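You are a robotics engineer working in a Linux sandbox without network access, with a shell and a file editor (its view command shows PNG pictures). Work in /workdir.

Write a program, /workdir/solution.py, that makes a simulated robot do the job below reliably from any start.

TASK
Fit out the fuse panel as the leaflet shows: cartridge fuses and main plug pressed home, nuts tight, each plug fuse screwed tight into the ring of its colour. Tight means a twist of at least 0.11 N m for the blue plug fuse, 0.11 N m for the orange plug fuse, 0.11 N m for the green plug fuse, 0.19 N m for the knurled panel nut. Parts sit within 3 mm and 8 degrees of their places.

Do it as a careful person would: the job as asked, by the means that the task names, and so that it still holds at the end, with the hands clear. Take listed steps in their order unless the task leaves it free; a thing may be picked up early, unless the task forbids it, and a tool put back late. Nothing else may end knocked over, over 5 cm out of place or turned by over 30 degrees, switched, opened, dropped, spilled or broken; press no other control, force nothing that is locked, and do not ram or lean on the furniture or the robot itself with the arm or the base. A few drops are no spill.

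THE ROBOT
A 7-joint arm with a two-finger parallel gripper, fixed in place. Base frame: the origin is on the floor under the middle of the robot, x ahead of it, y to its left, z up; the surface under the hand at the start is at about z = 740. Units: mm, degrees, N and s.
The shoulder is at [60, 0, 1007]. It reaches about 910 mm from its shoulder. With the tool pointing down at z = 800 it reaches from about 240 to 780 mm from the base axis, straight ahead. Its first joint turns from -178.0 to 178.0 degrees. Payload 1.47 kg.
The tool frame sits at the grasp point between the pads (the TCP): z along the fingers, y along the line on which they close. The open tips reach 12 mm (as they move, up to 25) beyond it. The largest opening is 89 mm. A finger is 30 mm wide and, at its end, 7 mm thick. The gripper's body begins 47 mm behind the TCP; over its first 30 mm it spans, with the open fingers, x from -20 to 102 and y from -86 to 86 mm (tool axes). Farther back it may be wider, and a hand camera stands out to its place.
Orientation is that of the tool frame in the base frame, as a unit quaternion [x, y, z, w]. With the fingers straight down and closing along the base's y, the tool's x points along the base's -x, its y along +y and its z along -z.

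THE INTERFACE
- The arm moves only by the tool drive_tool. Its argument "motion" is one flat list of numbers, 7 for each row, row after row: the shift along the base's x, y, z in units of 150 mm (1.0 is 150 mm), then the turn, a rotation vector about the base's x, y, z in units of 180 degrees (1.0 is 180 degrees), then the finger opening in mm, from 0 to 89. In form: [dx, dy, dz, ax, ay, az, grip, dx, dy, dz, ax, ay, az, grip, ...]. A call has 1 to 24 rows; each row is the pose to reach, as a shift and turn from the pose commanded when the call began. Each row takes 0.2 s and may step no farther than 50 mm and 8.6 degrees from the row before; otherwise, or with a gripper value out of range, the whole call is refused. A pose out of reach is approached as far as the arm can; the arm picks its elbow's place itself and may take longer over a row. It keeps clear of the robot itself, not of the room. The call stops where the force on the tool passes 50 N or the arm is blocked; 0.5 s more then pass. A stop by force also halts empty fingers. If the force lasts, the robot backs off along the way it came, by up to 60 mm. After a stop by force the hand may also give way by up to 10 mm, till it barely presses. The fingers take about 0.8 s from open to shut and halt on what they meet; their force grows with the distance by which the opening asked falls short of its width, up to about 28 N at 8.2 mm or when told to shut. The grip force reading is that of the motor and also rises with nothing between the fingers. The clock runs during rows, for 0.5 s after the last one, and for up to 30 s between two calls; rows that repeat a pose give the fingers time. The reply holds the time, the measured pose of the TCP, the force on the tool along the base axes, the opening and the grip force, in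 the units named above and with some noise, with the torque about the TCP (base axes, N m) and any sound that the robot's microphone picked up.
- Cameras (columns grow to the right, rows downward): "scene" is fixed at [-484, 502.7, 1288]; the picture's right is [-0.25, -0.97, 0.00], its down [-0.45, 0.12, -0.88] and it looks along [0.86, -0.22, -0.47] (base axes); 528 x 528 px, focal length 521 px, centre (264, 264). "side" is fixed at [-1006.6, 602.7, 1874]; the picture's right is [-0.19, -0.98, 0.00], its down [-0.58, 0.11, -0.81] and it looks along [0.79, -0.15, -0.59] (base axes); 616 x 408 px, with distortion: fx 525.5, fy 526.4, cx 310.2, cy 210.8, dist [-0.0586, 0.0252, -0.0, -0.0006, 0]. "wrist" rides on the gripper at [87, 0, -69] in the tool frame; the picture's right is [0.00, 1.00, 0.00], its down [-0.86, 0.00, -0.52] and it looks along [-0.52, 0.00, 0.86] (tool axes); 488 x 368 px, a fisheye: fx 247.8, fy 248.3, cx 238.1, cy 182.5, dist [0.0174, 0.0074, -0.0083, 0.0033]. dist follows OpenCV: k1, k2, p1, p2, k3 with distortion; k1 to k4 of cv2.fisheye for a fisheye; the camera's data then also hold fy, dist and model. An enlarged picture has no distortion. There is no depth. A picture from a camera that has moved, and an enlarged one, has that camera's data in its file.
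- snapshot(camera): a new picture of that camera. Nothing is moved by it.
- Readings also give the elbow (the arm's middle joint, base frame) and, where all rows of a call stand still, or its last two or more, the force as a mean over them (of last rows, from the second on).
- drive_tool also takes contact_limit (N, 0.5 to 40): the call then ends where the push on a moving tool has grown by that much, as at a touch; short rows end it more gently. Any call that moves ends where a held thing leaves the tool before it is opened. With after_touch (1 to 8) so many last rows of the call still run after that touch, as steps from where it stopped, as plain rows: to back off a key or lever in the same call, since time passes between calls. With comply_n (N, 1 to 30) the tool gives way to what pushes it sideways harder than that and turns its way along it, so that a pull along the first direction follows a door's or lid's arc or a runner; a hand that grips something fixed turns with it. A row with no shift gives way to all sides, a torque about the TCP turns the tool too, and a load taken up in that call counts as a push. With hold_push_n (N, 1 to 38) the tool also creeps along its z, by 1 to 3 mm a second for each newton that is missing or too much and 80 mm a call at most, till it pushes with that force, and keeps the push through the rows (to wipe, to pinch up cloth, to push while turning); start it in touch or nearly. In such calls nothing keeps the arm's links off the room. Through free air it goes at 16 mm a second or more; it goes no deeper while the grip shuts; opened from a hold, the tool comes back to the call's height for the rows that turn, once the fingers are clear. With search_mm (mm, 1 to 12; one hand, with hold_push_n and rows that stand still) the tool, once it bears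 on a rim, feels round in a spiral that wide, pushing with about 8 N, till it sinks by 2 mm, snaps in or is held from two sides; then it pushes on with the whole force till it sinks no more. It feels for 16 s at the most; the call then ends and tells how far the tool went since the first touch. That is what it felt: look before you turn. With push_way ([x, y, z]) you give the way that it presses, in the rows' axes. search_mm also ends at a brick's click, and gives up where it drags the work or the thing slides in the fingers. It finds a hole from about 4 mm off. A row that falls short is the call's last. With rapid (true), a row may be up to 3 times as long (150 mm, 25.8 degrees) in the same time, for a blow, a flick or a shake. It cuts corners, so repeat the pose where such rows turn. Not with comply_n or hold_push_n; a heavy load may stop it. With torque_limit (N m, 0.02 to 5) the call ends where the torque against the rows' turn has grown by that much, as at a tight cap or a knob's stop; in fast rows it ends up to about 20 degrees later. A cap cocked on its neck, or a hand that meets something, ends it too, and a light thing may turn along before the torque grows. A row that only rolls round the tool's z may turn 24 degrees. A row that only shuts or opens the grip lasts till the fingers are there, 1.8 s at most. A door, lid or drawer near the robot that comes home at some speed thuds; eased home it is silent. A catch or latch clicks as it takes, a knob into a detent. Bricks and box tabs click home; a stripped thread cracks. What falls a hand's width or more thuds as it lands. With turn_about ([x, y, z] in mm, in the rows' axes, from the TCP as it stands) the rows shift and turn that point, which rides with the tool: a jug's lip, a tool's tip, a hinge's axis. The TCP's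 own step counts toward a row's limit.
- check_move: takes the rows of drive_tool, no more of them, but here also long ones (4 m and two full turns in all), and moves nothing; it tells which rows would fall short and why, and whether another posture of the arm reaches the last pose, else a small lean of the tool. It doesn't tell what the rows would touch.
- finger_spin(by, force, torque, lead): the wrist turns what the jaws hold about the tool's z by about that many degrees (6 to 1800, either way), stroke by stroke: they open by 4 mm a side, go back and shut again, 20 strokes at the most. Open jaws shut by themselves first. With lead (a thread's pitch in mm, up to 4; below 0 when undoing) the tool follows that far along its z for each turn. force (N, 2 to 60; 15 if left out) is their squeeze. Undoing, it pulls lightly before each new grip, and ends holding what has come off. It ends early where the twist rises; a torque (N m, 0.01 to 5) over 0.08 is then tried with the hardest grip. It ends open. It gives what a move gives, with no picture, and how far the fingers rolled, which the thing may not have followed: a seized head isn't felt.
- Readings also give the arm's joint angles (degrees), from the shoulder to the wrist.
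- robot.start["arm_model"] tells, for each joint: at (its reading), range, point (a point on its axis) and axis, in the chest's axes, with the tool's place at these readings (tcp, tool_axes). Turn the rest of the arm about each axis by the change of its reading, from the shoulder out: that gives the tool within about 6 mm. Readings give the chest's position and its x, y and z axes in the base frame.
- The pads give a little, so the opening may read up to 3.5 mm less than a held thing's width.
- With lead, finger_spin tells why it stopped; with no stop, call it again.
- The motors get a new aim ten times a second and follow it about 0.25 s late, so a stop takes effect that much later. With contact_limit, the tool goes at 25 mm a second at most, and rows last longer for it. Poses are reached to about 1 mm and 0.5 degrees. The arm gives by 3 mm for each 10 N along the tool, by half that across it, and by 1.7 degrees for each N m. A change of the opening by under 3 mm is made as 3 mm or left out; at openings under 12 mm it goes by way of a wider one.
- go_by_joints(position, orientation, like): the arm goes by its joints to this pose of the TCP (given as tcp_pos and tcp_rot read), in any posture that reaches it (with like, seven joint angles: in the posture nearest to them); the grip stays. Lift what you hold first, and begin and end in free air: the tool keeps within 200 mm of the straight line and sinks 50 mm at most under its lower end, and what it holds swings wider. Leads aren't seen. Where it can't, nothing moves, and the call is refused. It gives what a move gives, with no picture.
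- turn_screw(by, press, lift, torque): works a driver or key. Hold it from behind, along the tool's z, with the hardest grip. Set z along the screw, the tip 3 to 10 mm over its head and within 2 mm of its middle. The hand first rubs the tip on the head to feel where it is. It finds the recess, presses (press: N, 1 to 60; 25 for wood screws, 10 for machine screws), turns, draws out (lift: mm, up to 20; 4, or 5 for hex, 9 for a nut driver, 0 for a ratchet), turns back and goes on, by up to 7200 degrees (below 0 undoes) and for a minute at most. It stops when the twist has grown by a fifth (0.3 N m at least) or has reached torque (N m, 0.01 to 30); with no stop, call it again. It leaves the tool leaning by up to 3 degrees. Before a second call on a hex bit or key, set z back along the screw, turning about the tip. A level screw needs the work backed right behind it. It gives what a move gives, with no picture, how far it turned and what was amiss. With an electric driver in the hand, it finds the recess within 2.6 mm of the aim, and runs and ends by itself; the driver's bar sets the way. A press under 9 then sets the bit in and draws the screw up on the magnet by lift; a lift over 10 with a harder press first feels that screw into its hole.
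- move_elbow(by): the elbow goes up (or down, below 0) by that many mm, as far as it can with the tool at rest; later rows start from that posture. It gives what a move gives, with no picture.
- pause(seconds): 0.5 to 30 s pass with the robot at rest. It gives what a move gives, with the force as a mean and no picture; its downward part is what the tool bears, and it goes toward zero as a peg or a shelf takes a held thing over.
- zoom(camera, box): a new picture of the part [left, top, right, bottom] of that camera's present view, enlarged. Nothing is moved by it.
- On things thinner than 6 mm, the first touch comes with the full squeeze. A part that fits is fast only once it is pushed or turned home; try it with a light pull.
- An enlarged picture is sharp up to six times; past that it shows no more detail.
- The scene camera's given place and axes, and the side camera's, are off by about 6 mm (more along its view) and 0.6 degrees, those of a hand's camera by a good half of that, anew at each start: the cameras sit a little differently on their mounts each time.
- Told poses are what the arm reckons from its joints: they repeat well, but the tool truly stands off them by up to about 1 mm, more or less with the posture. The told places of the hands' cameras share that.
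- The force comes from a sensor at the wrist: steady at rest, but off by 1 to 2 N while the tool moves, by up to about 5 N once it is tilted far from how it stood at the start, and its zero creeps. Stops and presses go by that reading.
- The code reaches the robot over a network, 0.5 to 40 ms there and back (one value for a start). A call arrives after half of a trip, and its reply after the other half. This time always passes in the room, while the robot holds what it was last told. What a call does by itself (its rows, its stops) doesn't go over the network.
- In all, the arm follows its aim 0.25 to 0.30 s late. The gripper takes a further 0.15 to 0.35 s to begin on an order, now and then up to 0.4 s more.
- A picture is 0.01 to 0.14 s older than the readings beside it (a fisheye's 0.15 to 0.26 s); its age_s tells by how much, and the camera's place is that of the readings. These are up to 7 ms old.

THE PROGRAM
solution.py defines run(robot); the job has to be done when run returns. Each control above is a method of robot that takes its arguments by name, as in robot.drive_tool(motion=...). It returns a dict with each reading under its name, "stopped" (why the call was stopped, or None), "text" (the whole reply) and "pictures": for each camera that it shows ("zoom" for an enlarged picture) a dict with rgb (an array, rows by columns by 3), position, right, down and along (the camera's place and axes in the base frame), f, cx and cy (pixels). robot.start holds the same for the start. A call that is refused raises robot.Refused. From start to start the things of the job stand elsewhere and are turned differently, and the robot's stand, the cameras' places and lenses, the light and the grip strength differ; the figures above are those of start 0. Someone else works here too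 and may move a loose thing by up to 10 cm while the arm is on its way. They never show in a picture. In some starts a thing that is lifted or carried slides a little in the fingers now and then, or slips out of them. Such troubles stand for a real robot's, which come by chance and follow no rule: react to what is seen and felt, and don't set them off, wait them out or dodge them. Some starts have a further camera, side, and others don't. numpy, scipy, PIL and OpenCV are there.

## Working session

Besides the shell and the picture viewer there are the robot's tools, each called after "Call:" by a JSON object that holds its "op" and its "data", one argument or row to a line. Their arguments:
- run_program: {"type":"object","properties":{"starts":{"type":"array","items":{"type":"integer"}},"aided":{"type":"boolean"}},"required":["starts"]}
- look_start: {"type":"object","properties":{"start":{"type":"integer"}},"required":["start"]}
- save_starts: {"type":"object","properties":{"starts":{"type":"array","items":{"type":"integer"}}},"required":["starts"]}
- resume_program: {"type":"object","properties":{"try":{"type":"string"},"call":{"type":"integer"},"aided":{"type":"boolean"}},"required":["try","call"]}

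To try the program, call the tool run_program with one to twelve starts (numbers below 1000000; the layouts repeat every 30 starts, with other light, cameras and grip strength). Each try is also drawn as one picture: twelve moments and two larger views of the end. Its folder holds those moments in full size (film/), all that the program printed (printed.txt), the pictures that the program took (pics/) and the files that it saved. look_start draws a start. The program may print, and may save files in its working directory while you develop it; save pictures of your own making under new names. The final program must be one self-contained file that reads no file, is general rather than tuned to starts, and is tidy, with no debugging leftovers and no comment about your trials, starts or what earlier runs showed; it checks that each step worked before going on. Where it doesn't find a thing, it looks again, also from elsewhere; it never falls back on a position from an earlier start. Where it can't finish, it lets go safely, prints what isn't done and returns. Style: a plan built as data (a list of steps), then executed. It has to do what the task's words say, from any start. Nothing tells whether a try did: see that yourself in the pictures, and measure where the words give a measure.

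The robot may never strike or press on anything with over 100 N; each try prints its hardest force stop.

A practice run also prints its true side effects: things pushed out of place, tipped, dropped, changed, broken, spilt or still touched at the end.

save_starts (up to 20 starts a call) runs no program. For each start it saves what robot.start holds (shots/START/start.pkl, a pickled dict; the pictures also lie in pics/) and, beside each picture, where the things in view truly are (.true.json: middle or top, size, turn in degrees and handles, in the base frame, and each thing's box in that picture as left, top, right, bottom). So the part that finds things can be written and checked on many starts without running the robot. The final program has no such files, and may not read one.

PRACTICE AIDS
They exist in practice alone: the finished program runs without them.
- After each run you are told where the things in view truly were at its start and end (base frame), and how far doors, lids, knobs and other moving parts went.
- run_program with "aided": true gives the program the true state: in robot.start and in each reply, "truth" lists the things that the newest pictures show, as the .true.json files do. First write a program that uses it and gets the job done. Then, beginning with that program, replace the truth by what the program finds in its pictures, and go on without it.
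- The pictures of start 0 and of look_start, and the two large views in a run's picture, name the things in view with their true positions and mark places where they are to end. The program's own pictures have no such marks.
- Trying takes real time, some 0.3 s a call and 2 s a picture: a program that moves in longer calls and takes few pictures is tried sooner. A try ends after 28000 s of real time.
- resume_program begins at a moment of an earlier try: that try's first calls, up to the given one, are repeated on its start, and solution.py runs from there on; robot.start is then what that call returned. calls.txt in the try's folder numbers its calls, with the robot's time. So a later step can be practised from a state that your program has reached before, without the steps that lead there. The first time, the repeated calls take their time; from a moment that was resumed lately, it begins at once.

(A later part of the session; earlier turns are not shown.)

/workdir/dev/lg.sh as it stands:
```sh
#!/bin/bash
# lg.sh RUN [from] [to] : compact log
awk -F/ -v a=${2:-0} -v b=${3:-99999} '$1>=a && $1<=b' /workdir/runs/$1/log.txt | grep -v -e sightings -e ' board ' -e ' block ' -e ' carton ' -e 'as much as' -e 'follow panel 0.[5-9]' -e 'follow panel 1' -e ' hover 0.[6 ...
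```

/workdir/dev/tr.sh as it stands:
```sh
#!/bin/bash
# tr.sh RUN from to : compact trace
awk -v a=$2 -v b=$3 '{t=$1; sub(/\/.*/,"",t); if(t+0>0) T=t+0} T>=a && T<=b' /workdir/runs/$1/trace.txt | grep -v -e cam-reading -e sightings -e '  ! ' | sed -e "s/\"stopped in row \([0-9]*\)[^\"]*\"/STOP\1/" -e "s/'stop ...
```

```bash
cd /workdir; bash dev/lg.sh 043_start87 1080 1200 220 | head -40; bash dev/tr.sh 043_start87 1110 1175 260 | head -50
```

```text
1093 rest [125. 0. 0.] 44.83
1098 in hand main plug 0.94 0.93 [-0.39 0.64 -0.44 -0.41 -0.39 -0.28] held [-2.01 0.67 20.23] at [-409.3 -149.7 46.4] tilt 124.6
1098 rest [125. 0. 0.] 34.23
1102 set down at [-410. -150.4 17.7] tilt 125.0
1108 examine main plug 0.90 at [-410.6 -149.4 18.9] tilt 125.5
1114 examine main plug 0.83 at [-410.3 -149.9 18.1] tilt 124.9
1114 grip cost 243.07 onward 171.00 width 42.60 gap 16 pitch 80.00 posture [358.36 5.38 44.91 3.3]
1129 rest [38. 0. 0.] 25.99
1134 ! ["out of reach, approached as far as the arm can: row 19 (row 19: the arm would meet the robot's body; short by 1.0 mm and 8.0 degrees)"]
1134 >> main plug: the arm did not get there (out of reach)
1134 ===== main plug 1
1136 ! ["out of reach, approached as far as the arm can: row 1 (row 1: the arm would meet the robot's body; short by 8.0 mm and 0.0 degrees)"]
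1136 rest [38. 0. 0.] 19.55
1137 ! ["out of reach, approached as far as the arm can: row 1 (row 1: the arm would meet the robot's body; short by 31.0 mm and 6.0 degrees)"]
1138 ! ["out of reach, approached as far as the arm can: row 1 (row 1: the arm would meet the robot's body; short by 1.0 mm and 7.0 degrees)"]
1138 >> while setting it down: the arm did not get there (out of reach)
1144 ! ["out of reach, approached as far as the arm can: row 2 (row 2: the arm would meet the robot's body; short by 7.0 mm and 0.0 degrees)"]
1146 ! ["out of reach, approached as far as the arm can: row 1 (row 1: the arm would meet the robot's body; short by 24.0 mm and 5.0 degrees)"]
1147 ! ["out of reach, approached as far as the arm can: row 1 (row 1: the arm would meet the robot's body; short by 9.0 mm and 6.0 degrees)"]
1147 >> main plug: the arm did not get there (out of reach)
1147 ===== main plug 2
1149 ! ["out of reach, approached as far as the arm can: row 1 (row 1: the arm would meet the robot's body; short by 21.0 mm and 0.0 degrees)"]
1151 ! ["out of reach, approached as far as the arm can: row 1 (row 1: the arm would meet the robot's body; short by 34.0 mm and 7.0 degrees)"]
1152 ! ["out of reach, approached as far as the arm can: row 1 (row 1: the arm would meet the robot's body; short by 11.0 mm and 7.0 degrees)"]
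1152 >> main plug: the arm did not get there (out of reach)
1152 ===== main plug 3
1153 ! ["out of reach, approached as far as the arm can: row 1 (row 1: the arm would meet the robot's body; short by 21.0 mm and 0.0 degrees)"]
1155 ! ["out of reach, approached as far as the arm can: row 1 (row 1: the arm would meet the robot's body; short by 34.0 mm and 7.0 degrees)"]
1156 ! ["out of reach, approached as far as the arm can: row 1 (row 1: the arm would meet the robot's body; short by 10.0 mm and 7.0 degrees)"]
1156 >> main plug: the arm did not get there (out of reach)
1156 ===== main plug 4
1158 ! ["out of reach, approached as far as the arm can: row 1 (row 1: the arm would meet the robot's body; short by 21.0 mm and 0.0 degrees)"]
1159 ! ["out of reach, approached as far as the arm can: row 1 (row 1: the arm would meet the robot's body; short by 34.0 mm and 7.0 degrees)"]
1160 ! ["out of reach, approached as far as the arm can: row 1 (row 1: the arm would meet the robot's body; short by 10.0 mm and 7.0 degrees)"]
1160 >> main plug: the arm did not get there (out of reach)
1160 ===== main plug 5
1162 ! ["out of reach, approached as far as the arm can: row 1 (row 1: the arm would meet the robot's body; short by 21.0 mm and 0.0 degrees)"]
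1164 ! ["out of reach, approached as far as the arm can: row 1 (row 1: the arm would meet the robot's body; short by 34.0 mm and 7.0 degrees)"]
1164 ! ["out of reach, approached as far as the arm can: row 1 (row 1: the arm would meet the robot's body; short by 11.0 mm and 7.0 degrees)"]
1164 >> main plug: the arm did not get there (out of reach)
 1114.0 12 p [181.1 549.7 853.5] lag [-0.25 0.09 0.02] F [-0.1 0.4 -0.8] Mz 0.05 w 69.6 q [104 19 -27 120 18 29 45] 
1114/1623 examine main plug 0.83 at [-410.3 -149.9 18.1] tilt 124.9
1114/1623 grip cost 243.07 onward 171.00 width 42.60 gap 16 pitch 80.00 posture [358.36 5.38 44.91 3.3]
 1115.9 1 p [181.1 549.8 853.5] lag [-0.25 -0.01 0.02] F [-0.1 0.4 -0.7] Mz 0.04 w 58.4 q [104 19 -27 120 18 29 45] 
 1116.8 0 elbow p [181.1 549.8 853.5] lag [-0.25 -0.01 0.02] F [-0.3 0.5 -0.9] Mz 0.04 w 58.4 q [104 19 -27 120 18 29 45] ['out of reach approached as far as the arm can: row 1']
 1119.8 12 p [158.7 520.2 812.7] lag [-0.06 -0.02 -0.17] F [-0.4 1.3 -2.4] Mz -0.02 w 58.4 q [88 23 -6 146 9 -34 -1] 
1120/1628 hover 0.86 [-0.04 -0.09 0.]
 1121.8 3 {c: 5} p [165.1 542.6 789.3] lag [-0.36 0.26 -0.01] F [-0.6 1.0 -2.3] Mz -0.04 w 58.4 q [88 30 -5 140 8 -34 0] 
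 1123.6 6 {c: 4} p [167.8 553.4 779.1] lag [-0.43 -0.21 -0.39] F [-0.5 1.3 -2.0] Mz -0.05 w 58.4 q [87 32 -5 137 8 -34 0] 
 1125.2 5 {c: 4} p [168.7 557.2 773.6] lag [-0.03 0.23 -0.29] F [-0.5 1.3 -1.9] Mz -0.03 w 58.4 q [87 34 -5 136 8 -34 0] 
 1127.1 1 p [168.9 557.2 773.6] lag [-0.23 0.23 -0.29] F [-0.4 1.2 -2.0] Mz -0.04 w 42.9 q [87 34 -5 136 8 -34 0] 
 1129.2 3 {c: 9} p [168.4 557.1 809.] lag [0.27 0.33 0.31] F [-0.5 1.4 -2.8] Mz -0.04 w 42.9 q [88 27 -6 138 10 -29 -1] 
1129/1635 rest [38. 0. 0.] 25.99
 1134.5 22 p [175.4 547.2 802.4] lag [1.53 -2.81 -1.88] F [-0.4 1.4 -2.5] Mz -0.04 w 42.9 q [113 34 -17 124 75 -22 -176] ["out of reach approached as far as the arm can: row 19 (row 19: the arm would meet the robot's body; short by 1.0 mm and 8.0 degrees)"]
1134/1641 >> main plug: the arm did not get there (out of reach)
1134/1641 ===== main plug 1
 1135.5 2 p [175.8 546.9 802.4] lag [-0.4 0.3 0.] F [-0.8 1.3 -2.3] Mz -0.09 w 42.9 q [112 34 -17 124 75 -22 -176] 
 1136.3 3 {c: 9} p [175.8 546.9 802.4] lag [-0.4 0.3 25.] F [-0.7 1.3 -2.3] Mz -0.08 w 42.9 q [112 34 -17 124 75 -22 -176] ["out of reach approached as far as the arm can: row 1 (row 1: the arm would meet the robot's body; short by 8.0 mm and 0.0 degrees)"]
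1136/1643 rest [38. 0. 0.] 19.55
 1137.2 13 p [176.3 545.6 802.6] lag [244.04 -252.25 167.89] F [-0.8 1.7 -2.5] Mz -0.11 w 42.9 q [112 33 -16 125 74 -23 -176] ["out of reach approached as far as the arm can: row 1 (row 1: the arm would meet the robot's body; short by 31.0 mm and 6.0 degrees)"
 1138.0 7 p [176.4 545.7 802.6] lag [0.53 -1.31 -2.08] F [-0.7 1.7 -2.6] Mz -0.1 w 42.9 q [112 33 -16 125 74 -23 -176] ["out of reach approached as far as the arm can: row 1 (row 1: the arm would meet the robot's body; short by 1.0 mm and 7.0 degrees)"]
1138/1646 >> while setting it down: the arm did not get there (out of reach)
 1140.8 24 {c: 3} p [176.1 545.9 775.7] lag [0.3 -0.2 -45.1] F [-0.5 1.6 -1.5] Mz -0.07 w 42.9 q [114 37 -20 128 58 -23 -157] [STOP11]
 1141.9 1 p [176. 545.9 776.6] lag [0.1 0. -0.9] F [-1.1 1.7 0.0] Mz -0.08 w 49.6 q [114 37 -20 128 58 -23 -158] 
 1144.2 2 {c: 12} p [165.3 531.4 805.7] lag [-2.75 -2.11 5.76] F [-0.7 1.2 -2.4] Mz -0.07 w 49.6 q [113 31 -15 128 74 -24 -174] ["out of reach approached as far as the arm can: row 2 (row 2: the arm would meet the robot's body; short by 7.0 mm and 0.0 degrees)
 1145.5 1 p [164.3 531.7 805.6] lag [1. -0.3 0.1] F [-0.9 1.2 -2.3] Mz -0.1 w 88.3 q [113 31 -15 128 75 -24 -175] 
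 1146.4 13 p [169.8 527. 809.3] lag [250.54 -233.65 161.19] F [-0.7 0.8 -2.1] Mz -0.05 w 88.3 q [114 30 -17 128 77 -22 -176] ["out of reach approached as far as the arm can: row 1 (row 1: the arm would meet the robot's body; short by 24.0 mm and 5.0 degrees)"]
 1147.2 24 p [170. 527.1 810.7] lag [75.87 15.82 205.63] F [-0.7 1.1 -2.0] Mz -0.06 w 88.3 q [115 30 -18 128 78 -22 -176] ["out of reach approached as far as the arm can: row 1 (row 1: the arm would meet the robot's body; short by 9.0 mm and 6.0 degrees)"]
1147/1655 >> main plug: the arm did not get there (out of reach)
1147/1655 ===== main plug 2
 1148.2 2 p [170.2 527. 810.7] lag [-0.2 0.1 0.] F [-0.2 1.0 -2.0] Mz -0.03 w 88.3 q [115 30 -18 128 78 -22 -176] 
 1149.0 2 {c: 12} p [170.1 527. 810.7] lag [-13.18 -16.18 36.25] F [-0.3 1.0 -2.1] Mz -0.03 w 88.3 q [115 30 -18 128 78 -22 -176] ["out of reach approached as far as the arm can: row 1 (row 1: the arm would meet the robot's body; short by 21.0 mm and 0.0 degre
 1149.8 0 elbow p [170.1 527. 810.7] lag [0. 0. 0.] F [-0.3 1.0 -2.0] Mz -0.04 w 88.3 q [115 30 -18 128 78 -22 -176] ['out of reach approached as far as the arm can: row 1']
 1150.7 12 p [170.2 527. 810.7] lag [250.14 -233.65 159.79] F [-0.3 0.8 -1.8] Mz -0.02 w 88.3 q [115 30 -18 128 78 -22 -176] ["out of reach approached as far as the arm can: row 1 (row 1: the arm would meet the robot's body; short by 34.0 mm and 7.0 degrees)"]
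 1151.5 23 p [170.2 527. 810.7] lag [72.09 76.02 205.63] F [-0.2 1.0 -1.9] Mz -0.02 w 88.3 q [115 30 -18 128 78 -22 -176] ["out of reach approached as far as the arm can: row 1 (row 1: the arm would meet the robot's body; short by 11.0 mm and 7.0 degrees)"]
1152/1661 >> main plug: the arm did not get there (out of reach)
1152/1661 ===== main plug 3
 1152.5 2 p [170.2 527. 810.7] lag [0. 0. 0.] F [-0.2 1.0 -1.9] Mz -0.02 w 88.3 q [115 30 -18 128 78 -22 -176] 
 1153.3 2 {c: 12} p [170.2 527. 810.7] lag [-13.08 -16.28 36.25] F [-0.2 0.9 -2.1] Mz -0.02 w 88.3 q [115 30 -18 128 78 -22 -176] ["out of reach approached as far as the arm can: row 1 (row 1: the arm would meet the robot's body; short by 21.0 mm and 0.0 degre
 1154.1 0 elbow p [170.2 527. 810.7] lag [0. 0. 0.] F [-0.2 1.0 -1.9] Mz -0.02 w 88.3 q [115 30 -18 128 78 -22 -176] ['out of reach approached as far as the arm can: row 1']
 1155.0 12 p [170.1 527. 810.7] lag [250.24 -233.65 159.79] F [-0.3 0.9 -1.9] Mz -0.03 w 88.3 q [115 30 -18 128 78 -22 -176] ["out of reach approached as far as the arm can: row 1 (row 1: the arm would meet the robot's body; short by 34.0 mm and 7.0 degrees)"]
 1155.8 23 p [170.3 526.7 810.5] lag [61.47 -33.29 205.83] F [-0.6 0.9 -2.2] Mz -0.05 w 88.3 q [114 30 -18 128 77 -22 -175] ["out of reach approached as far as the arm can: row 1 (row 1: the arm would meet the robot's body; short by 10.0 mm and 7.0 degrees)"]
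1156/1665 >> main plug: the arm did not get there (out of reach)
1156/1665 ===== main plug 4
 1156.8 2 p [170.3 526.6 811.4] lag [0. 0.1 -0.9] F [-0.7 1.3 -1.9] Mz -0.08 w 88.3 q [114 30 -18 128 77 -22 -175] 
 1157.6 2 {c: 12} p [170.3 526.6 811.4] lag [-13.31 -16.22 35.2] F [-0.8 1.2 -1.9] Mz -0.08 w 88.3 q [114 30 -18 128 77 -22 -175] ["out of reach approached as far as the arm can: row 1 (row 1: the arm would meet the robot's body; short by 21.0 mm and 0.0 degre
 1158.4 0 elbow p [170.3 526.6 811.4] lag [0. 0. 0.] F [-0.7 1.3 -1.9] Mz -0.07 w 88.3 q [114 30 -18 128 77 -22 -175] ['out of reach approached as far as the arm can: row 1']
 1159.3 12 p [170.3 526.6 811.4] lag [250.04 -233.25 159.09] F [-0.8 1.2 -1.8] Mz -0.08 w 88.3 q [114 30 -18 128 77 -22 -175] ["out of reach approached as far as the arm can: row 1 (row 1: the arm would meet the robot's body; short by 34.0 mm and 7.0 degrees)"
 1160.1 23 p [170.3 526.6 811.4] lag [75.57 16.32 204.93] F [-0.7 1.3 -1.9] Mz -0.08 w 88.3 q [114 30 -18 128 77 -22 -175] ["out of reach approached as far as the arm can: row 1 (row 1: the arm would meet the robot's body; short by 10.0 mm and 7.0 degrees)"]
1160/1671 >> main plug: the arm did not get there (out of reach)
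```

```bash
cd /workdir; bash dev/tr.sh 043_start80 545 590 260 | head -50; cat dev/r4.py; cat dev/pl.py
```

```text
 545.3 1 p [524.8 -66.6 806.4] lag [0. 0. -0.] F [0.4 0.1 -0.3] Mz -0.01 w 30.4 q [-6 14 -2 128 0 37 -120] 
 547.6 2 {c: 12} p [524.5 -66. 850.4] lag [0.29 -0.51 -0.] F [0.4 0.2 -0.5] Mz -0.02 w 30.4 q [-7 9 -2 127 0 44 -120] 
 549.0 1 p [524.6 -66. 850.4] lag [0.19 -0.51 -0.] F [0.3 0.1 -0.4] Mz -0.02 w 69.8 q [-7 9 -2 127 0 44 -120] 
 550.6 5 p [519.9 -57.8 882.4] lag [0.54 -0.4 -0.21] F [0.7 0.1 -0.8] Mz -0.02 w 69.8 q [-7 5 0 126 0 49 -127] 
 554.3 15 p [532.2 -60.7 882.] lag [0.23 -0.2 0.19] F [0.6 0.3 -0.5] Mz -0.02 w 69.8 q [-3 7 -4 123 1 50 -48] 
554/931 follow panel 0.97 [0.02 -0.1 -0.48 -0.1 -0.02 0.02]
554/932 inspect 0.91 at [137.5 0.2 44.5] tilt 1.0
554/932 sits 0.54 0.66 0.88
554/932 >> done: nut 2
554/932 ===== plug fuse 1 0
 556.6 7 p [563.4 45.8 872.7] lag [0.34 0.42 -0.24] F [0.3 0.3 -0.6] Mz -0.02 w 69.8 q [3 13 2 117 0 50 -54] 
557/935 ring {'blue': np.float32(1.0) 'orange': np.float32(0.0) 'green': np.float32(0.0)}
 560.4 15 p [340.5 -226.3 913.7] lag [0.79 -0.36 -0.15] F [0.5 0.2 -0.7] Mz -0.02 w 69.8 q [-22 -18 -16 144 -6 54 -14] 
560/938 examine blue plug fuse 0.98 at [286. -232.7 18.4] tilt 0.2
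 564.1 15 p [314.7 -176.2 908.] lag [0.45 0.02 0.01] F [0.5 0.5 -0.4] Mz -0.02 w 69.8 q [-7 -31 -27 153 -16 56 -81] 
564/941 examine blue plug fuse 0.77 at [286.2 -233.1 18.6] tilt 0.2
564/942 grip cost 9.65 onward -13.09 width 32.90 gap 16 pitch 0.00 posture [241.77 -99.12 0.2 0.18]
 566.0 1 p [314.7 -176.3 908.1] lag [0.45 0.12 -0.09] F [0.5 0.4 -0.4] Mz -0.01 w 48.4 q [-7 -31 -27 153 -16 56 -81] 
 567.0 0 elbow p [314.8 -176.3 907.9] lag [0.35 0.12 0.11] F [0.6 0.2 -0.4] Mz -0.02 w 48.4 q [-20 -29 -15 153 -8 55 -88] ['out of reach approached as far as the arm can: row 1']
 568.8 6 p [290.1 -215.6 844.3] lag [1.16 -0.17 -0.08] F [0.5 -0.1 -0.4] Mz -0.01 w 48.4 q [-23 -20 -22 158 -10 41 -92] 
569/947 hover 0.97 [0.09 0.23 -0.01]
 570.8 3 {c: 5} p [291.9 -215.3 811.] lag [0.72 -0.36 0.13] F [0.2 0.3 -0.5] Mz -0.02 w 48.4 q [-22 -13 -23 159 -9 33 -93] 
 572.4 5 {c: 4} p [292.5 -216. 796.3] lag [-0.27 0.17 0.05] F [0.5 0.1 -0.6] Mz -0.02 w 48.4 q [-21 -10 -24 160 -7 29 -94] 
 574.0 5 {c: 4} p [291.2 -215.6 789.5] lag [0.06 0.31 -0.24] F [0.5 0.2 -0.5] Mz -0.01 w 48.4 q [-21 -8 -24 160 -6 28 -95] 
 575.6 1 p [291.2 -215.5 789.5] lag [0.06 0.21 -0.24] F [0.5 0.1 -0.6] Mz -0.01 w 32.9 q [-21 -8 -24 160 -6 28 -95] 
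 577.6 3 {c: 9} p [290.6 -215.8 825.7] lag [0.66 0.51 -0.44] F [0.5 0.2 -1.0] Mz -0.02 w 32.9 q [-22 -16 -22 159 -10 36 -92] 
578/954 >> plug fuse 1: drive_tool was refused: row 1 steps farther than a row can; nothing moved
578/954 ===== plug fuse 1 1
 578.7 2 p [290.6 -215.7 825.4] lag [0.66 0.41 -0.14] F [0.7 0.2 -1.0] Mz -0.02 w 32.9 q [-22 -16 -22 159 -10 36 -92] 
 580.3 3 {c: 9} p [291.1 -215.8 850.5] lag [0.16 0.51 -0.24] F [0.4 0.3 -0.9] Mz -0.01 w 32.9 q [-23 -20 -22 157 -10 42 -91] 
580/957 rest [0. 0. 0.] 20.19
 585.5 22 p [356.2 440.7 817.1] lag [0.17 -0.29 -0.15] F [0.7 -0.1 -0.6] Mz -0.01 w 32.9 q [39 24 18 113 -10 45 -87] 
586/963 in hand blue plug fuse 0.76 0.77 [-0.49 -0.43 -0.29 0.01 -0.25 -0.] held [-0.41 -0.43 30.46] at [-369.7 -169.1 46.4] tilt 0.2
586/964 rest [0. 0. 0.] 1.00
 586.9 2 p [356.4 440.9 810.3] lag [0.17 -0.12 -0.1] F [0.5 0.0 -0.9] Mz -0.02 w 32.9 q [40 25 18 113 -10 44 -87] 
 588.1 3 {c: 4} p [356.8 440.7 793.] lag [-0.05 -0.04 0.11] F [0.7 0.0 -0.7] Mz -0.01 w 32.9 q [39 26 17 114 -11 41 -87] 
 589.7 7 {c: 3} p [356.7 440.7 789.4] lag [-0.18 0.04 -5.09] F [0.6 0.4 0.0] Mz -0.02 w 32.9 q [39 27 17 114 -11 41 -86] [STOP5]
590/968 set down at [-370.1 -169.1 19.2] tilt 0.3
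from mock import *
import re,glob
pr=builtins.print
st=pickle.load(open('/workdir/shots/0/start.pkl','rb')); A=st['arm_model']
def fk(q):
    T=np.eye(4)
    for a,p,x,v in zip(A['at'],A['point'],A['axis'],q): T=T@shift(*p)@spin(*np.array(x)*(v-a))@shift(*-np.array(p))
    return shift(z=1006.9)@T@frame(A['tcp'],np.array(A['tool_axes']).T)
if __name__=='__main__':
    Q=[]
    for f in sorted(glob.glob('/workdir/runs/04*/trace.txt')+glob.glob('/workdir/runs/035*/trace.txt')):
        for l in open(f):
            m=re.search(r" p \[([^\]]*)\].* q \[([^\]]*)\] (.*)",l)
            if m: Q.append(np.array(m[2].split(),int))
    Q=np.unique(np.array(Q)//2*2+.5,axis=0); T=np.array([fk(q) for q in Q]); pickle.dump((Q,T),open('/tmp/qt.pkl','wb')); pr(len(Q))
# planner sweep: any attitude, anywhere
from mock import *
PANELS=[(463,421,-45),(675,20,-90),(534,279,-45),(499,385,-45),(392,421,-45),(463,350,-45),(463,491,-45),(525,70,-90),(499,315,-45),(428,456,-45),(569,385,-45),(625,-30,-90),(533,491,-45)]
ATT={'plug':(PLUG,[spin(),spin(x=38),spin(x=127),spin(y=95),spin(y=61),spin(x=180)],'main plug'),'nut':(PANEL_NUT,[spin(x=t) for t in (0,47,90,90,180)],'nut 1'),'fuse':(PLUG_FUSES['blue'],[spin(x=t) for t in (0,78,78,180)],'plug fuse 1'),'cart':(CARTRIDGE_FUSE,[spin(x=90)],'cartridge fuse 2')}
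R0=Mock(0)
import copy
def setup(name,seed):
    rng=np.random.default_rng(seed); kind,atts,title=ATT[name]
    x,y,h=PANELS[rng.integers(len(PANELS))]; P=shift(x,y,740)@spin(z=h)
    b=Bench(P); b.things={'board':(BOARD,P@shift(rng.uniform(-282,-250),rng.uniform(-70,-54))@spin(z=rng.uniform(-4,10))),'block':(BLOCK,P@shift(250,-75)),'carton':(CARTON,P@shift(-470,55))}
    leaf=P@shift(rng.uniform(-115,105),rng.uniform(112,150))@spin(z=rng.uniform(-10,7))
    b.tall=[carry(P,slab((-900,600),(250,700),(300,))),carry(P@shift(416),slab((0,400),(-700,700),(900,))),*[carry(leaf,s) for s in LEAFLET_SOLIDS]]
    b.spots=[(P@shift(x,y),1.) for x in range(-410,340,20) for y in range(-170,95,20)]
    steps=[replace(s,kind=s.kind or PLUG_FUSES['blue']) for s in PLAN]
    if name in('nut','fuse'):
        c=[s for s in steps if s.title.startswith(title[:-1])]; step=c[rng.integers(len(c))]
    else: step=[s for s in steps if s.title==title][0]
    for s in steps[:steps.index(step)]: b.fitted[s.title]=(s.kind,s.seat)
    if name=='cart': b.cover=P@shift(0,-175)
    T=b.terrain(); a=rng.integers(len(atts))
    while 1:
        lo,hi={'plug':((-410,-250),(-170,140)),'nut':((-430,-240),(410,165)),'fuse':((165,-240),(400,165)),'cart':((-340,-130),(-150,100))}[name]
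        q=rng.uniform(lo,hi); pose=P@shift(*q)@spin(z=rng.uniform(0,360))@kind.resting(atts[a])[0]
        ab=T.above(T.bare,pose,kind.cloud)[0]
        if ab<-1 and name!='fuse' and T.above(T.bare,shift(z=8)@pose,kind.cloud)[0]>-.5 and abs(T.above(T.bare,shift(*pose[:2,3],740),np.zeros((1,3)))[0]+8)<.5: pose=shift(z=8)@pose; ab=0
        if ab>-.5 and 340<np.hypot(*pose[:2,3])<(850 if name!='fuse' else 820): break
    R=copy.copy(R0); R.panel=P; R.parts=[[kind,pose]]; R.extra=[]
    f=Fitter(R); f.bench=b; b.sightings=[Sighting(kind,pose[:3,3],1)]; f.surveys=1
    R.T=from_stance(np.r_[carry(P,(-40,-170,230)),0,0,0]); R.j7=0; f.arm.note(R.reply()); f.arm.aim=f.arm.pose
    def meas(kind,shape,guesses,views,limit,*a):
        c=[p for p in R.parts if p[0] is kind and apart(p[1],guesses[0])<limit+8]
        if not c: return guesses[0],0
        p=min(c,key=lambda p:apart(p[1],guesses[0]))[1].copy()
        if '-n' in sys.argv: p=shift(*rng.normal(0,.3,2),rng.normal(-.3,.6))@turned(p,spin(*rng.normal(0,1.5 if kind is PANEL_NUT else .7,3)))
        return p,.9
    S.measure=meas; S.Bench.follow_panel=lambda self,*a: self.panel
    S.refine=lambda shape,pose,*a,**k:(pose,0)
    return f,R,step,f'{name} seed {seed} panel {x},{y} {step.title} att {S.six(atts[a])[3:].round()} at {q.round()} z{pose[2,3]-740:.0f} r {np.hypot(*pose[:2,3]):.0f}'
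def case(name,seed):
    f,R,step,txt=setup(name,seed); n=[0]; pick=f.pick
    def spy(*a): n[0]+=1; return pick(*a)
    f.pick=spy
    for att in range(2):
        try: f.bring(step); return txt,n[0],None
        except Trouble as e:
            err=str(e)
            if 'no grip takes' not in err: break
    return txt,n[0],err
if __name__=='__main__':
    import collections
    name=sys.argv[1]; C=collections.Counter()
    for seed in range(int(sys.argv[2]),int(sys.argv[3])):
        txt,n,err=case(name,seed); C[n if not err else 'fail']+=1
        if err or n>4 or '-v' in sys.argv: builtins.print(txt,'picks',n,err,flush=True)
    builtins.print(name,dict(C))
```

```bash
cd /workdir; grep -n "1129\.\|1127\.\|1134\.\|1119\." runs/043_start87/calls.txt | cut -c1-200; tail -3 runs/043_start87/calls.txt | cut -c1-200; grep -h "joints allow" -r runs/043_start87/*.txt | head -3; grep -h "out of reach, approached" runs/0[34]*/trace.txt | grep -v '  ! ' | sed -e 's/.*(row [0-9]*: \([^;]*\);.*/\1/' | cut -c1-100 | sort | uniq -c | sort -rn | head
```

```text
691:691 1119.8 s drive_tool
692:692 1119.8 s zoom
696:696 1127.1 s drive_tool
697:697 1129.2 s drive_tool
698:698 1134.5 s drive_tool
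761 1192.8 s move_elbow
762 1193.7 s drive_tool
763 1194.5 s drive_tool
     40 the arm would meet the robot's body
     10 joint 6 at its end (1 is at the shoulder)
      8 joint 7 at its end (1 is at the shoulder)
      2 the arm is stretched
      1     999.9 0 elbow p [410.  219.  799.7] lag [-0.1   0.39 -0.05] F [-0.2, 0.2, 0.3] Mz 0.03 w 42.9 q 
      1     997.9 0 elbow p [ 127.1  600.2 1016.2] lag [-0.2   0.67  0.29] F [0.2, 0.3, 0.1] Mz 0.05 w 69.9 
      1     997.0 0 elbow p [ 529.9  170.5 1014.4] lag [0.7  0.58 0.34] F [-0.4, -0.1, -1.1] Mz -0.02 w 69.9
      1     996.9 0 elbow p [502.9 381.1 867. ] lag [ 0.88  1.36 -0.81] F [-0.1, -0.6, -0.3] Mz -0.04 w 18.8
      1     996.0 0 elbow p [566.6 175.6 805.1] lag [ 0.57 -0.16  0.26] F [-0.3, 0.5, 0.4] Mz -0.03 w 31.9 q
      1     995.1 0 elbow p [136.5 555.7 795.2] lag [0.06 0.51 0.18] F [0.1, -0.4, -1.1] Mz 0.01 w 42.5 q [ 
```

```bash
cd /workdir; cp -r src /tmp/src_043; grep -n "posture(" src/*.py dev/mock.py dev/pl.py | cut -c1-170; cat dev/ed.py; cat src/f_bench.py
```

```text
src/e_motion.py:14:def posture(tools):
src/e_motion.py:26:    stretch, roll, lean, sideways = posture(tools)
src/e_motion.py:35:    while posture(tool)[0] > LONGEST_STRETCH - 4 and np.hypot(*(tool[:3, 3] - SHOULDER)[:2]) > 300:
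src/g_handling.py:95:            if self.room(terrain, rows).min() >= wanted and posture(rows)[0].max() < LONGEST_STRETCH:
src/g_handling.py:312:        _, roll, lean, _ = posture(tools)
src/g_handling.py:332:                + 0.03 * np.abs(posture(tools)[1] - self.arm.stance[5]))
src/g_handling.py:344:        log('grip', 'cost', cost.min(), 'onward', onward[grip], 'width', widths[grip], 'gap', gaps[gap], 'pitch', angle(kind.holds[grip][:3, 2], -UP
src/g_handling.py:516:            cost = (strain(shift(z=25) @ tools) + 0.05 * np.abs(posture(tools)[1] - self.arm.stance[5])
src/h_fitting.py:51:            cost += 0.03 * np.abs(posture(tools)[1] - arm.stance[5])
src/h_fitting.py:93:                        and posture(arm.pose)[2] < 15 and arm.joints[6] < 100)
src/h_fitting.py:122:        _, rolls, lean, _ = posture(tools)
src/h_fitting.py:150:        if posture(start)[2] < 1.2:
src/h_fitting.py:191:        if self.load and posture(arm.pose)[2] < 7 and apart(arm.pose, shift(z=left) @ tool) < 3:
dev/mock.py:35:            if posture(T)[0]>649: builtins.print('OUT OF REACH',posture(T)[0]); return s.reply(None,'out of reach')
dev/mock.py:36:            s.j7+=wrap(posture(T)[1]-s.j7)
def sub(p,*pairs):
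    import glob
    p=glob.glob(f'/workdir/src/{p}_*.py')[0] if len(p)==1 else p
    s=open(p).read()
    for a,b in zip(pairs[::2],pairs[1::2]):
        if '...' in a and a not in s:
            h,t=a.split('...',1); i=s.index(h); j=s.index(t,i+len(h))+len(t); s=s[:i]+b+s[j:]
        else:
            assert s.count(a)==1,(p,s.count(a),a); s=s.replace(a,b)
    open(p,'w').write(s)


# ---------------------------------------------------------------- what is known of the bench

LEVEL = (4, 4, 0.01, 0.01, 0.01, 4)  # the spread of something that lies flat


@dataclass(eq=False)
class Sighting:
    kind: Kind
    point: np.ndarray
    contrast: float

    def solid(self, floor):
        """About the room that the part takes up."""
        top = floor.rest_point(self.point, self.kind)[2] + self.kind.stature / 2
        return lathe((self.kind.marks[0][0][1] + 5, top), at=self.point[:2], sides=12)


def find_cover_roughly(views):
    """Where the cover lies, from pictures taken anywhere, and how sure that is."""
    charts = [Chart([view], shift(380, 150, BENCH + 3), (520, 650), 5) for view in views]
    return best_match(charts, standing_on('wood', COVER_PLATE, 18), range(0, 360, 7))


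class Bench:
    """The panel, the things around it and where loose parts were seen."""

    def __init__(self, panel):
        self.panel, self.wall = panel, None
        self.cover = None  # its pose, while it lies neither in the hand nor on its seat
        self.fitted = {}  # by step: (kind, pose in the panel's frame)
        self.things = {}  # by name: (shape, pose)
        self.tall, self.screens, self.sightings, self.barren = [], [], [], []
        self.lost = []  # where a part has left the hand during the present step
        self.spots = []  # (pose, how much of the bench's own wood shows round it)

    def chart(self, views, height, step=4):
        chart = Chart(views, self.panel @ shift(-50, -40, height), (540, 270), step)
        if self.wall is not None:
            chart.seen *= carry(inverse(self.wall), chart.points)[..., 0] < -2
        return chart

    def panel_shape(self):
        lids = [pose for kind, pose in self.fitted.values() if kind is PANEL_COVER]
        shape = PANEL
        if lids:
            shape = PANEL_CASE[:1] + moved(COVER_PLATE, lids[0]) + PANEL_TOPS + moved(COVER_HANDLE, lids[0], True)
        return shape + [piece for kind, pose in self.fitted.values()
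                        if kind is not PANEL_COVER and (pose[2, 3] > RIM or not lids)
                        for piece in moved(kind.shape, pose, plain=True)]

    def search_panel(self, views, headings):
        shape = standing_on('wood', [piece for piece in self.panel_shape() if piece[0] != 'dark'], 18)
        score, pose = best_match([self.chart(views, 30)], shape, headings)
        log('search panel', score, pose[:3, 3])  #DEV
        if score < 0.2:
            raise Trouble('the panel is not to be seen')
        self.panel = pose @ shift(z=-30)

    def follow_panel(self, views, shape=None):
        """The panel's pose as these views show it, or None. Keeps its place on the bench up to date."""
        shape = shape or self.panel_shape()
        pose, fit = refine(shape, self.panel, views, (3, 3, 1.5, 0.25, 0.25, 1),
                           (5, 3.5, 2, 1.2, 0.8, 0.6), axes=self.panel)
        log('follow panel', fit, six(inverse(self.panel) @ pose))  #DEV
        draw('panel', views, shape, pose)  #DEV
        if fit < 0.4:
            return None
        self.panel = shift(*pose[:2, 3], self.panel[2, 3]) @ spin(z=bearing(pose[:3, 0]))
        return pose

    def map_room(self, views):
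        """Finds the wall and the leaflet, the two tall things near the work."""
        chart = Chart(views, self.panel @ shift(340, -50), (160, 180), 2)
        rise = cv2.Sobel(cv2.GaussianBlur(chart.look('pale'), (0, 0), 1.5), -1, 1, 0)
        rise *= cv2.erode(chart.seen, np.ones((9, 9)))
        foot = carry(inverse(self.panel), chart.points[np.arange(len(rise)), rise.argmax(axis=1)])
        slope, distance = siegelslopes(foot[:, 0], foot[:, 1])
        self.wall = self.panel @ shift(distance) @ spin(z=-np.degrees(np.arctan(slope)))
        _, leaflet = best_match([Chart(views, self.panel @ shift(0, 140), (400, 130), 3)],
                                LEAFLET_FOOT, np.arange(-24, 25, 2))
        leaflet, _ = refine(LEAFLET, leaflet, views, (10, 10, 0.01, 0.01, 0.01, 2), (12, 8, 4, 2))
        unseen = carry(self.panel, slab((-900, 600), (250, 700), (300,)))
        self.tall = [unseen, carry(self.wall, slab((0, 400), (-700, 700), (900,))),
                     *[carry(leaflet, solid) for solid in LEAFLET_SOLIDS]]
        self.screens = [carry(leaflet, LEAFLET_BODY)]
        log('wall', distance, slope, 'leaflet', six(inverse(self.panel) @ leaflet))  #DEV

    def map_things(self, views):
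        """Finds the low things that the hand has to keep clear of."""
        for name, shape, sign, height, headings in (
                ('board', BOARD, BOARD_SIGN, 21, range(-30, 31, 5)),
                ('block', BLOCK, standing_on(None, BLOCK, 15), 22, range(-42, 45, 7)),
                ('carton', CARTON, standing_on('wood', CARTON, 15), 19, range(-90, 90, 12))):
            score, pose = best_match([self.chart(views, height)], sign, headings)
            guesses = [pose @ shift(z=-height)] if score > 0.25 else []
            guesses += [self.things[name][1]] if name in self.things else []
            if guesses:
                pose, fit = max((refine(shape, guess, views, LEVEL, (12, 8, 5, 3, 2)) for guess in guesses),
                                key=lambda entry: entry[1])
                if fit > 0.5 or name not in self.things:
                    self.things[name] = (shape, pose)
                log(name, score, fit, six(inverse(self.panel) @ pose))  #DEV

    def find_cover(self, views):
        """Finds the loose cover, on the bench, on the case or leaning against it."""
        sign = standing_on(None, COVER_PLATE, 18)
        _, pose = max((best_match([self.chart(views, height, 5)], sign, range(0, 360, 8))
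                       for height in (3, 22, COVER_TOP + 8)), key=lambda entry: entry[0])
        pose, fit = max((refine(COVER, pose @ spin(x=tilt) @ shift(z=-3), views, (8, 8, 20, 6, 6, 5),
                                (12, 9, 6, 4, 2, 1.5)) for tilt in (0, -20, 20)), key=lambda entry: entry[1])
        self.cover = pose if fit > 0.4 else None
        log('cover', fit, six(inverse(self.panel) @ pose))  #DEV

    def spot_parts(self, views):
        """Lists the places that look like loose parts. What a surer kind explains counts for less."""
        taken = [(kind, (self.panel @ pose)[:3, 3]) for kind, pose in self.fitted.values()]
        self.sightings = []
        for kind in KINDS:
            chart = self.chart(views, 0.7 * kind.stature + 5, 2.5)
            others = [sighting.point for sighting in self.sightings if sighting.contrast > 0.2]
            for rank, marks in enumerate(kind.marks):
                for contrast, point in sorted(chart.blobs(marks), key=lambda blob: -blob[0])[:6]:
                    known = [at for other, at in taken if other is kind or at[2] > BENCH + COVER_TOP]
                    known += [sighting.point for sighting in self.sightings if sighting.kind is kind]
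                    if not near(point, known, 24) and carry(inverse(self.panel), point)[0] > -540:
                        doubt = (rank + within_outline(point, self.panel) + near(point, others, 24)
                                 + 2 * near(point, self.barren, 15))
                        self.sightings.append(Sighting(kind, point, contrast * 0.3 ** doubt))
        log('sightings', [(s.kind.name[:5], round(float(s.contrast), 2), *carry(inverse(self.panel), s.point)[:2].round().astype(int).tolist()) for s in self.sightings if s.contrast > .12])  #DEV

    def map_spots(self, views):
        """Lists the places where a part might be set down."""
        chart = self.chart(views, 0)
        wood = chart.mean('wood', np.ones((17, 17)))
        x, y, _ = np.moveaxis(carry(inverse(self.panel), chart.points[::5, ::5]), 2, 0)
        chosen = (x > -410) & (x < 340) & (y > -180) & (y < 95)
        self.spots = [(self.panel @ shift(*at), share)
                      for *at, share in zip(x[chosen], y[chosen], wood[::5, ::5][chosen])]

    def is_fitted(self, point):
        return any(np.linalg.norm(carry(self.panel, pose[:3, 3]) - point) < 12 for _, pose in self.fitted.values())

    def forget(self, point):
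        self.sightings = [sighting for sighting in self.sightings if not near(sighting.point, [point], 28)]

    def terrain(self, but=None):
        """The map of everything on the bench but the loose part at that place."""
        solids = self.tall + [carry(self.panel, solid) for solid in PANEL_SOLIDS]
        solids += [carry(pose, points) for shape, pose in self.things.values() for _, points in shape]
        placed = [(kind, self.panel @ pose) for kind, pose in self.fitted.values()]
        if self.cover is not None and (but is None or not near(but, [self.cover[:3, 3]], 20)):
            placed.append((PANEL_COVER, self.cover))
        solids += [carry(pose, points) for kind, pose in placed for _, points in kind.shape]
        floor = Terrain(self.panel, solids)
        loose = [seen.solid(floor) for seen in self.sightings
                 if seen.contrast > 0.12 and not within_outline(seen.point, self.panel)
                 and (but is None or not near(but, [seen.point], 28))]
        return Terrain(self.panel, solids, loose)


def within_outline(point, pose):
    """Whether the point lies over the panel, or the cover, at this pose."""
    return bool(np.all(np.abs(carry(inverse(pose), point)[:2]) < (152, 66)))


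def near(point, others, distance):
    return any(np.hypot(*(point - other)[:2]) < distance for other in others)
```

```bash
cd /workdir/dev; cat mock.py | head -120; cat mk.sh
```

```text
# A crude stand-in for the robot: perfect moves, vision replaced by the truth. Only for catching errors in the planners.
from data import *
from sol import *
import builtins
S._dev['say']='-v' in sys.argv
class Refused(Exception): pass
NAME={'knurled panel nut':PANEL_NUT,'panel cover':PANEL_COVER,'cartridge fuse':CARTRIDGE_FUSE,'main plug':PLUG,**{k.name:k for k in PLUG_FUSES.values()}}
TILT={}
class Mock:
    Refused=Refused
    def __init__(s,k):
        s.D=D=load(k); s.start=D['start']; s.T=toolof(s.start); s.w=88.8; s.t=0; s.j7=s.start['joint angles'][6]; s.held=None; s.tw=0; s.F=0; s.pics=0; s.calls=0
        s.panel=truepose(th(D,'fuse panel')[0],740); s.parts=[]; s.extra=[]
        for t in D['truth']:
            if t['name'] in NAME:
                kind=NAME[t['name']]; P=truepose(t)
                if kind is PANEL_COVER: P[2,3]=740
                elif kind is CARTRIDGE_FUSE: P=P@spin(y=90+t['tilt'])
                else: P=P@spin(x=t['tilt'])
                if kind.name.split()[-1] in TILT:
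                    tl,hd=TILT[kind.name.split()[-1]]; P=s.panel@shift(-375,-120)@spin(z=hd)@kind.resting(spin(x=tl))[0]; s.extra.append(Sighting(kind,P[:3,3],3))
                s.parts.append([kind,P])
        s.mount=inverse(s.T)@View(s.start['pictures']['wrist'],None).told
    def reply(s,stop=None,text=''):
        s.calls+=1
        return dict(t=s.t,tcp_pos=list(s.T[:3,3]),tcp_rot=list(Rot.from_matrix(s.T[:3,:3]).as_quat()),contact_force=[0,0,s.F],moment=[0,0,s.tw],width=s.w,stopped=stop,text=text,pictures={},grasp_force=0,**{'joint angles':[bearing(outward(carry(s.T,(0,0,-247)))),0,0,0,0,0,s.j7]})
    def seat(s,P):
        return min(PLAN,key=lambda st:np.linalg.norm((s.panel@st.seat)[:2,3]-P[:2,3]))
    def drive_tool(s,motion,contact_limit=None,torque_limit=None):
        rows=np.array(motion).reshape(-1,7); assert len(rows)<=24; T0=last=s.T; txt=''; s.t+=.5; stop=None; s.tw=0
        for r in rows:
            T=shift(*r[:3]*150)@turned(T0,spin(*r[3:6]*180)); tb=turn_between(last,T); roll=np.linalg.norm(np.cross(tb,last[:3,2]))<.5 and apart(T,last)<1
            if apart(T,last)>50 or np.linalg.norm(tb)>(24.01 if roll else 8.6): raise Refused(f'row {apart(T,last)} {tb}')
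            s.t+=max(.2,apart(T,last)/25 if contact_limit else 0); last=T
            if posture(T)[0]>649: builtins.print('OUT OF REACH',posture(T)[0]); return s.reply(None,'out of reach')
            s.j7+=wrap(posture(T)[1]-s.j7)
            if abs(s.j7)>175: builtins.print('J7',s.j7)
            if r[6]==0 and not s.held and s.w>0:
                p=min(s.parts,key=lambda p:np.linalg.norm(p[1][:3,3]-carry(T,(0,0,22)))); s.t+=1
                if np.linalg.norm(p[1][:3,3]-carry(T,(0,0,22)))<20:
                    s.held=(p,inverse(T)@p[1]); s.w=min(p[0].grips,key=lambda g:abs(g.width-s.w+10)+100*abs(abs(g.tool[2,1])-abs((inverse(p[1])@T)[2,1]))).width
                else: s.w=0
            elif r[6]>0: s.held=None; s.t+=(s.w!=r[6]); s.w=r[6]
            s.F=0
            if s.held:
                p,h=s.held; P=T@h; st=s.seat(P); Z=s.panel@st.seat
                if np.hypot(*(P-Z)[:2,3])<3:
                    rest=Z[2,3]+{'nut':5.7,'cov':0,'car':4,'mai':8}.get(p[0].name[:3],5)
                    if contact_limit and P[2,3]<rest: T=shift(z=rest-P[2,3])@T; stop='touch'
                    if p[0] is PLUG and P[2,3]<rest+1: s.F=12
                    if isinstance(st.fasten,Screw) and P[2,3]<Z[2,3]: s.tw=.02*(Z[2,3]-P[2,3])/st.fasten.pitch*360+.3*(len(rows)==1 and Z[2,3]-P[2,3]>.01); stop='torque' if torque_limit and s.tw>.1 else None
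                low=carry(T@h,p[0].points)[:,2].min()
                if low<739.9: T=shift(z=740-low)@T; stop='touch' if contact_limit else None
                p[1]=T@h
            elif s.w==0:
                p=min(s.parts,key=lambda p:np.linalg.norm(p[1][:3,3]-carry(T,(0,0,32)))); Z=s.panel@s.seat(p[1]).seat
                if apart(Z,p[1])<10:
                    top=carry(Z,p[0].points)[:,2].max()+tip_reach(0)
                    if T[2,3]<top: T=shift(z=top-T[2,3])@T; s.F=40; p[1][2,3]=Z[2,3]; txt='heard: snap'; stop='touch' if contact_limit else None
            s.T=T
            if stop: break
        return s.reply(stop,txt)
    def pic(s,name):
        s.pics+=1; C=s.T@s.mount
        return dict(pictures={name:{**s.start['pictures']['wrist'],'position':C[:3,3],'right':C[:3,0],'down':C[:3,1],'along':C[:3,2]}})
    def snapshot(s,camera): return s.pic('wrist')
    def zoom(s,camera,box): return s.pic('zoom')
def go(k):
    R=Mock(k); D=R.D; cal=pickle.load(open('/workdir/dev/cal.pkl','rb'))
    def meas(kind,shape,guesses,views,limit,*a):
        c=[p for p in R.parts if p[0] is kind and apart(p[1],guesses[0])<limit+8]
        return (min(c,key=lambda p:apart(p[1],guesses[0]))[1].copy(),.9) if c else (guesses[0],0)
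    S.measure=meas; S.Bench.follow_panel=lambda self,*a: self.panel
    S.Bench.search_panel=lambda self,*a: setattr(self,'panel',R.panel)
    def calib(eye,*a): eye.fix=cal[k][0]; return R.panel,.9
    S.calibrate=calib; S.prepare=lambda f,st: st; S.Fitter.ATTEMPTS=1
    def sweep(self):
        SWEEP(self); return [mk(v[1],v[2],self.camera.eye) for v in D['views'][:3]]
    S.Handler.sweep=sweep
    def spot(self,views):
        SPOT(self,views)
        if R.extra: self.forget(R.extra[0].point); self.sightings+=R.extra
    S.Bench.spot_parts=spot
    def ring(self,step):
        self.look_at((self.bench.panel@step.seat)[:3,3],45); return dict(zip(SOCKETS,['blue','orange','green','blue']))[tuple(step.seat[:2,3])]
    S.Fitter.ring_colour=ring
    S.Eye.learn_wood=(lambda f:lambda self,px: f(self,px))(LW)
    t0=time.time(); S.run(R); builtins.print('start',k,'robot',round(R.t),'calls',R.calls,'pics',R.pics,'cpu',round(time.time()-t0))
SPOT=S.Bench.spot_parts; SWEEP=S.Handler.sweep; LW=S.Eye.learn_wood
if __name__=='__main__':
    for k in sys.argv[1:]:
        if k!='-v': go(int(k))
#!/bin/bash
python3 mock.py -v "$@" 2>&1 | grep -E "^grip|not done|robot|cannot|no grip|Error|^rest" | cut -c1-72 | awk '{printf "%s|", ($1=="grip"? int($3)","int($5)",g"$9",p"int($11) : $0"\n")}'
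```

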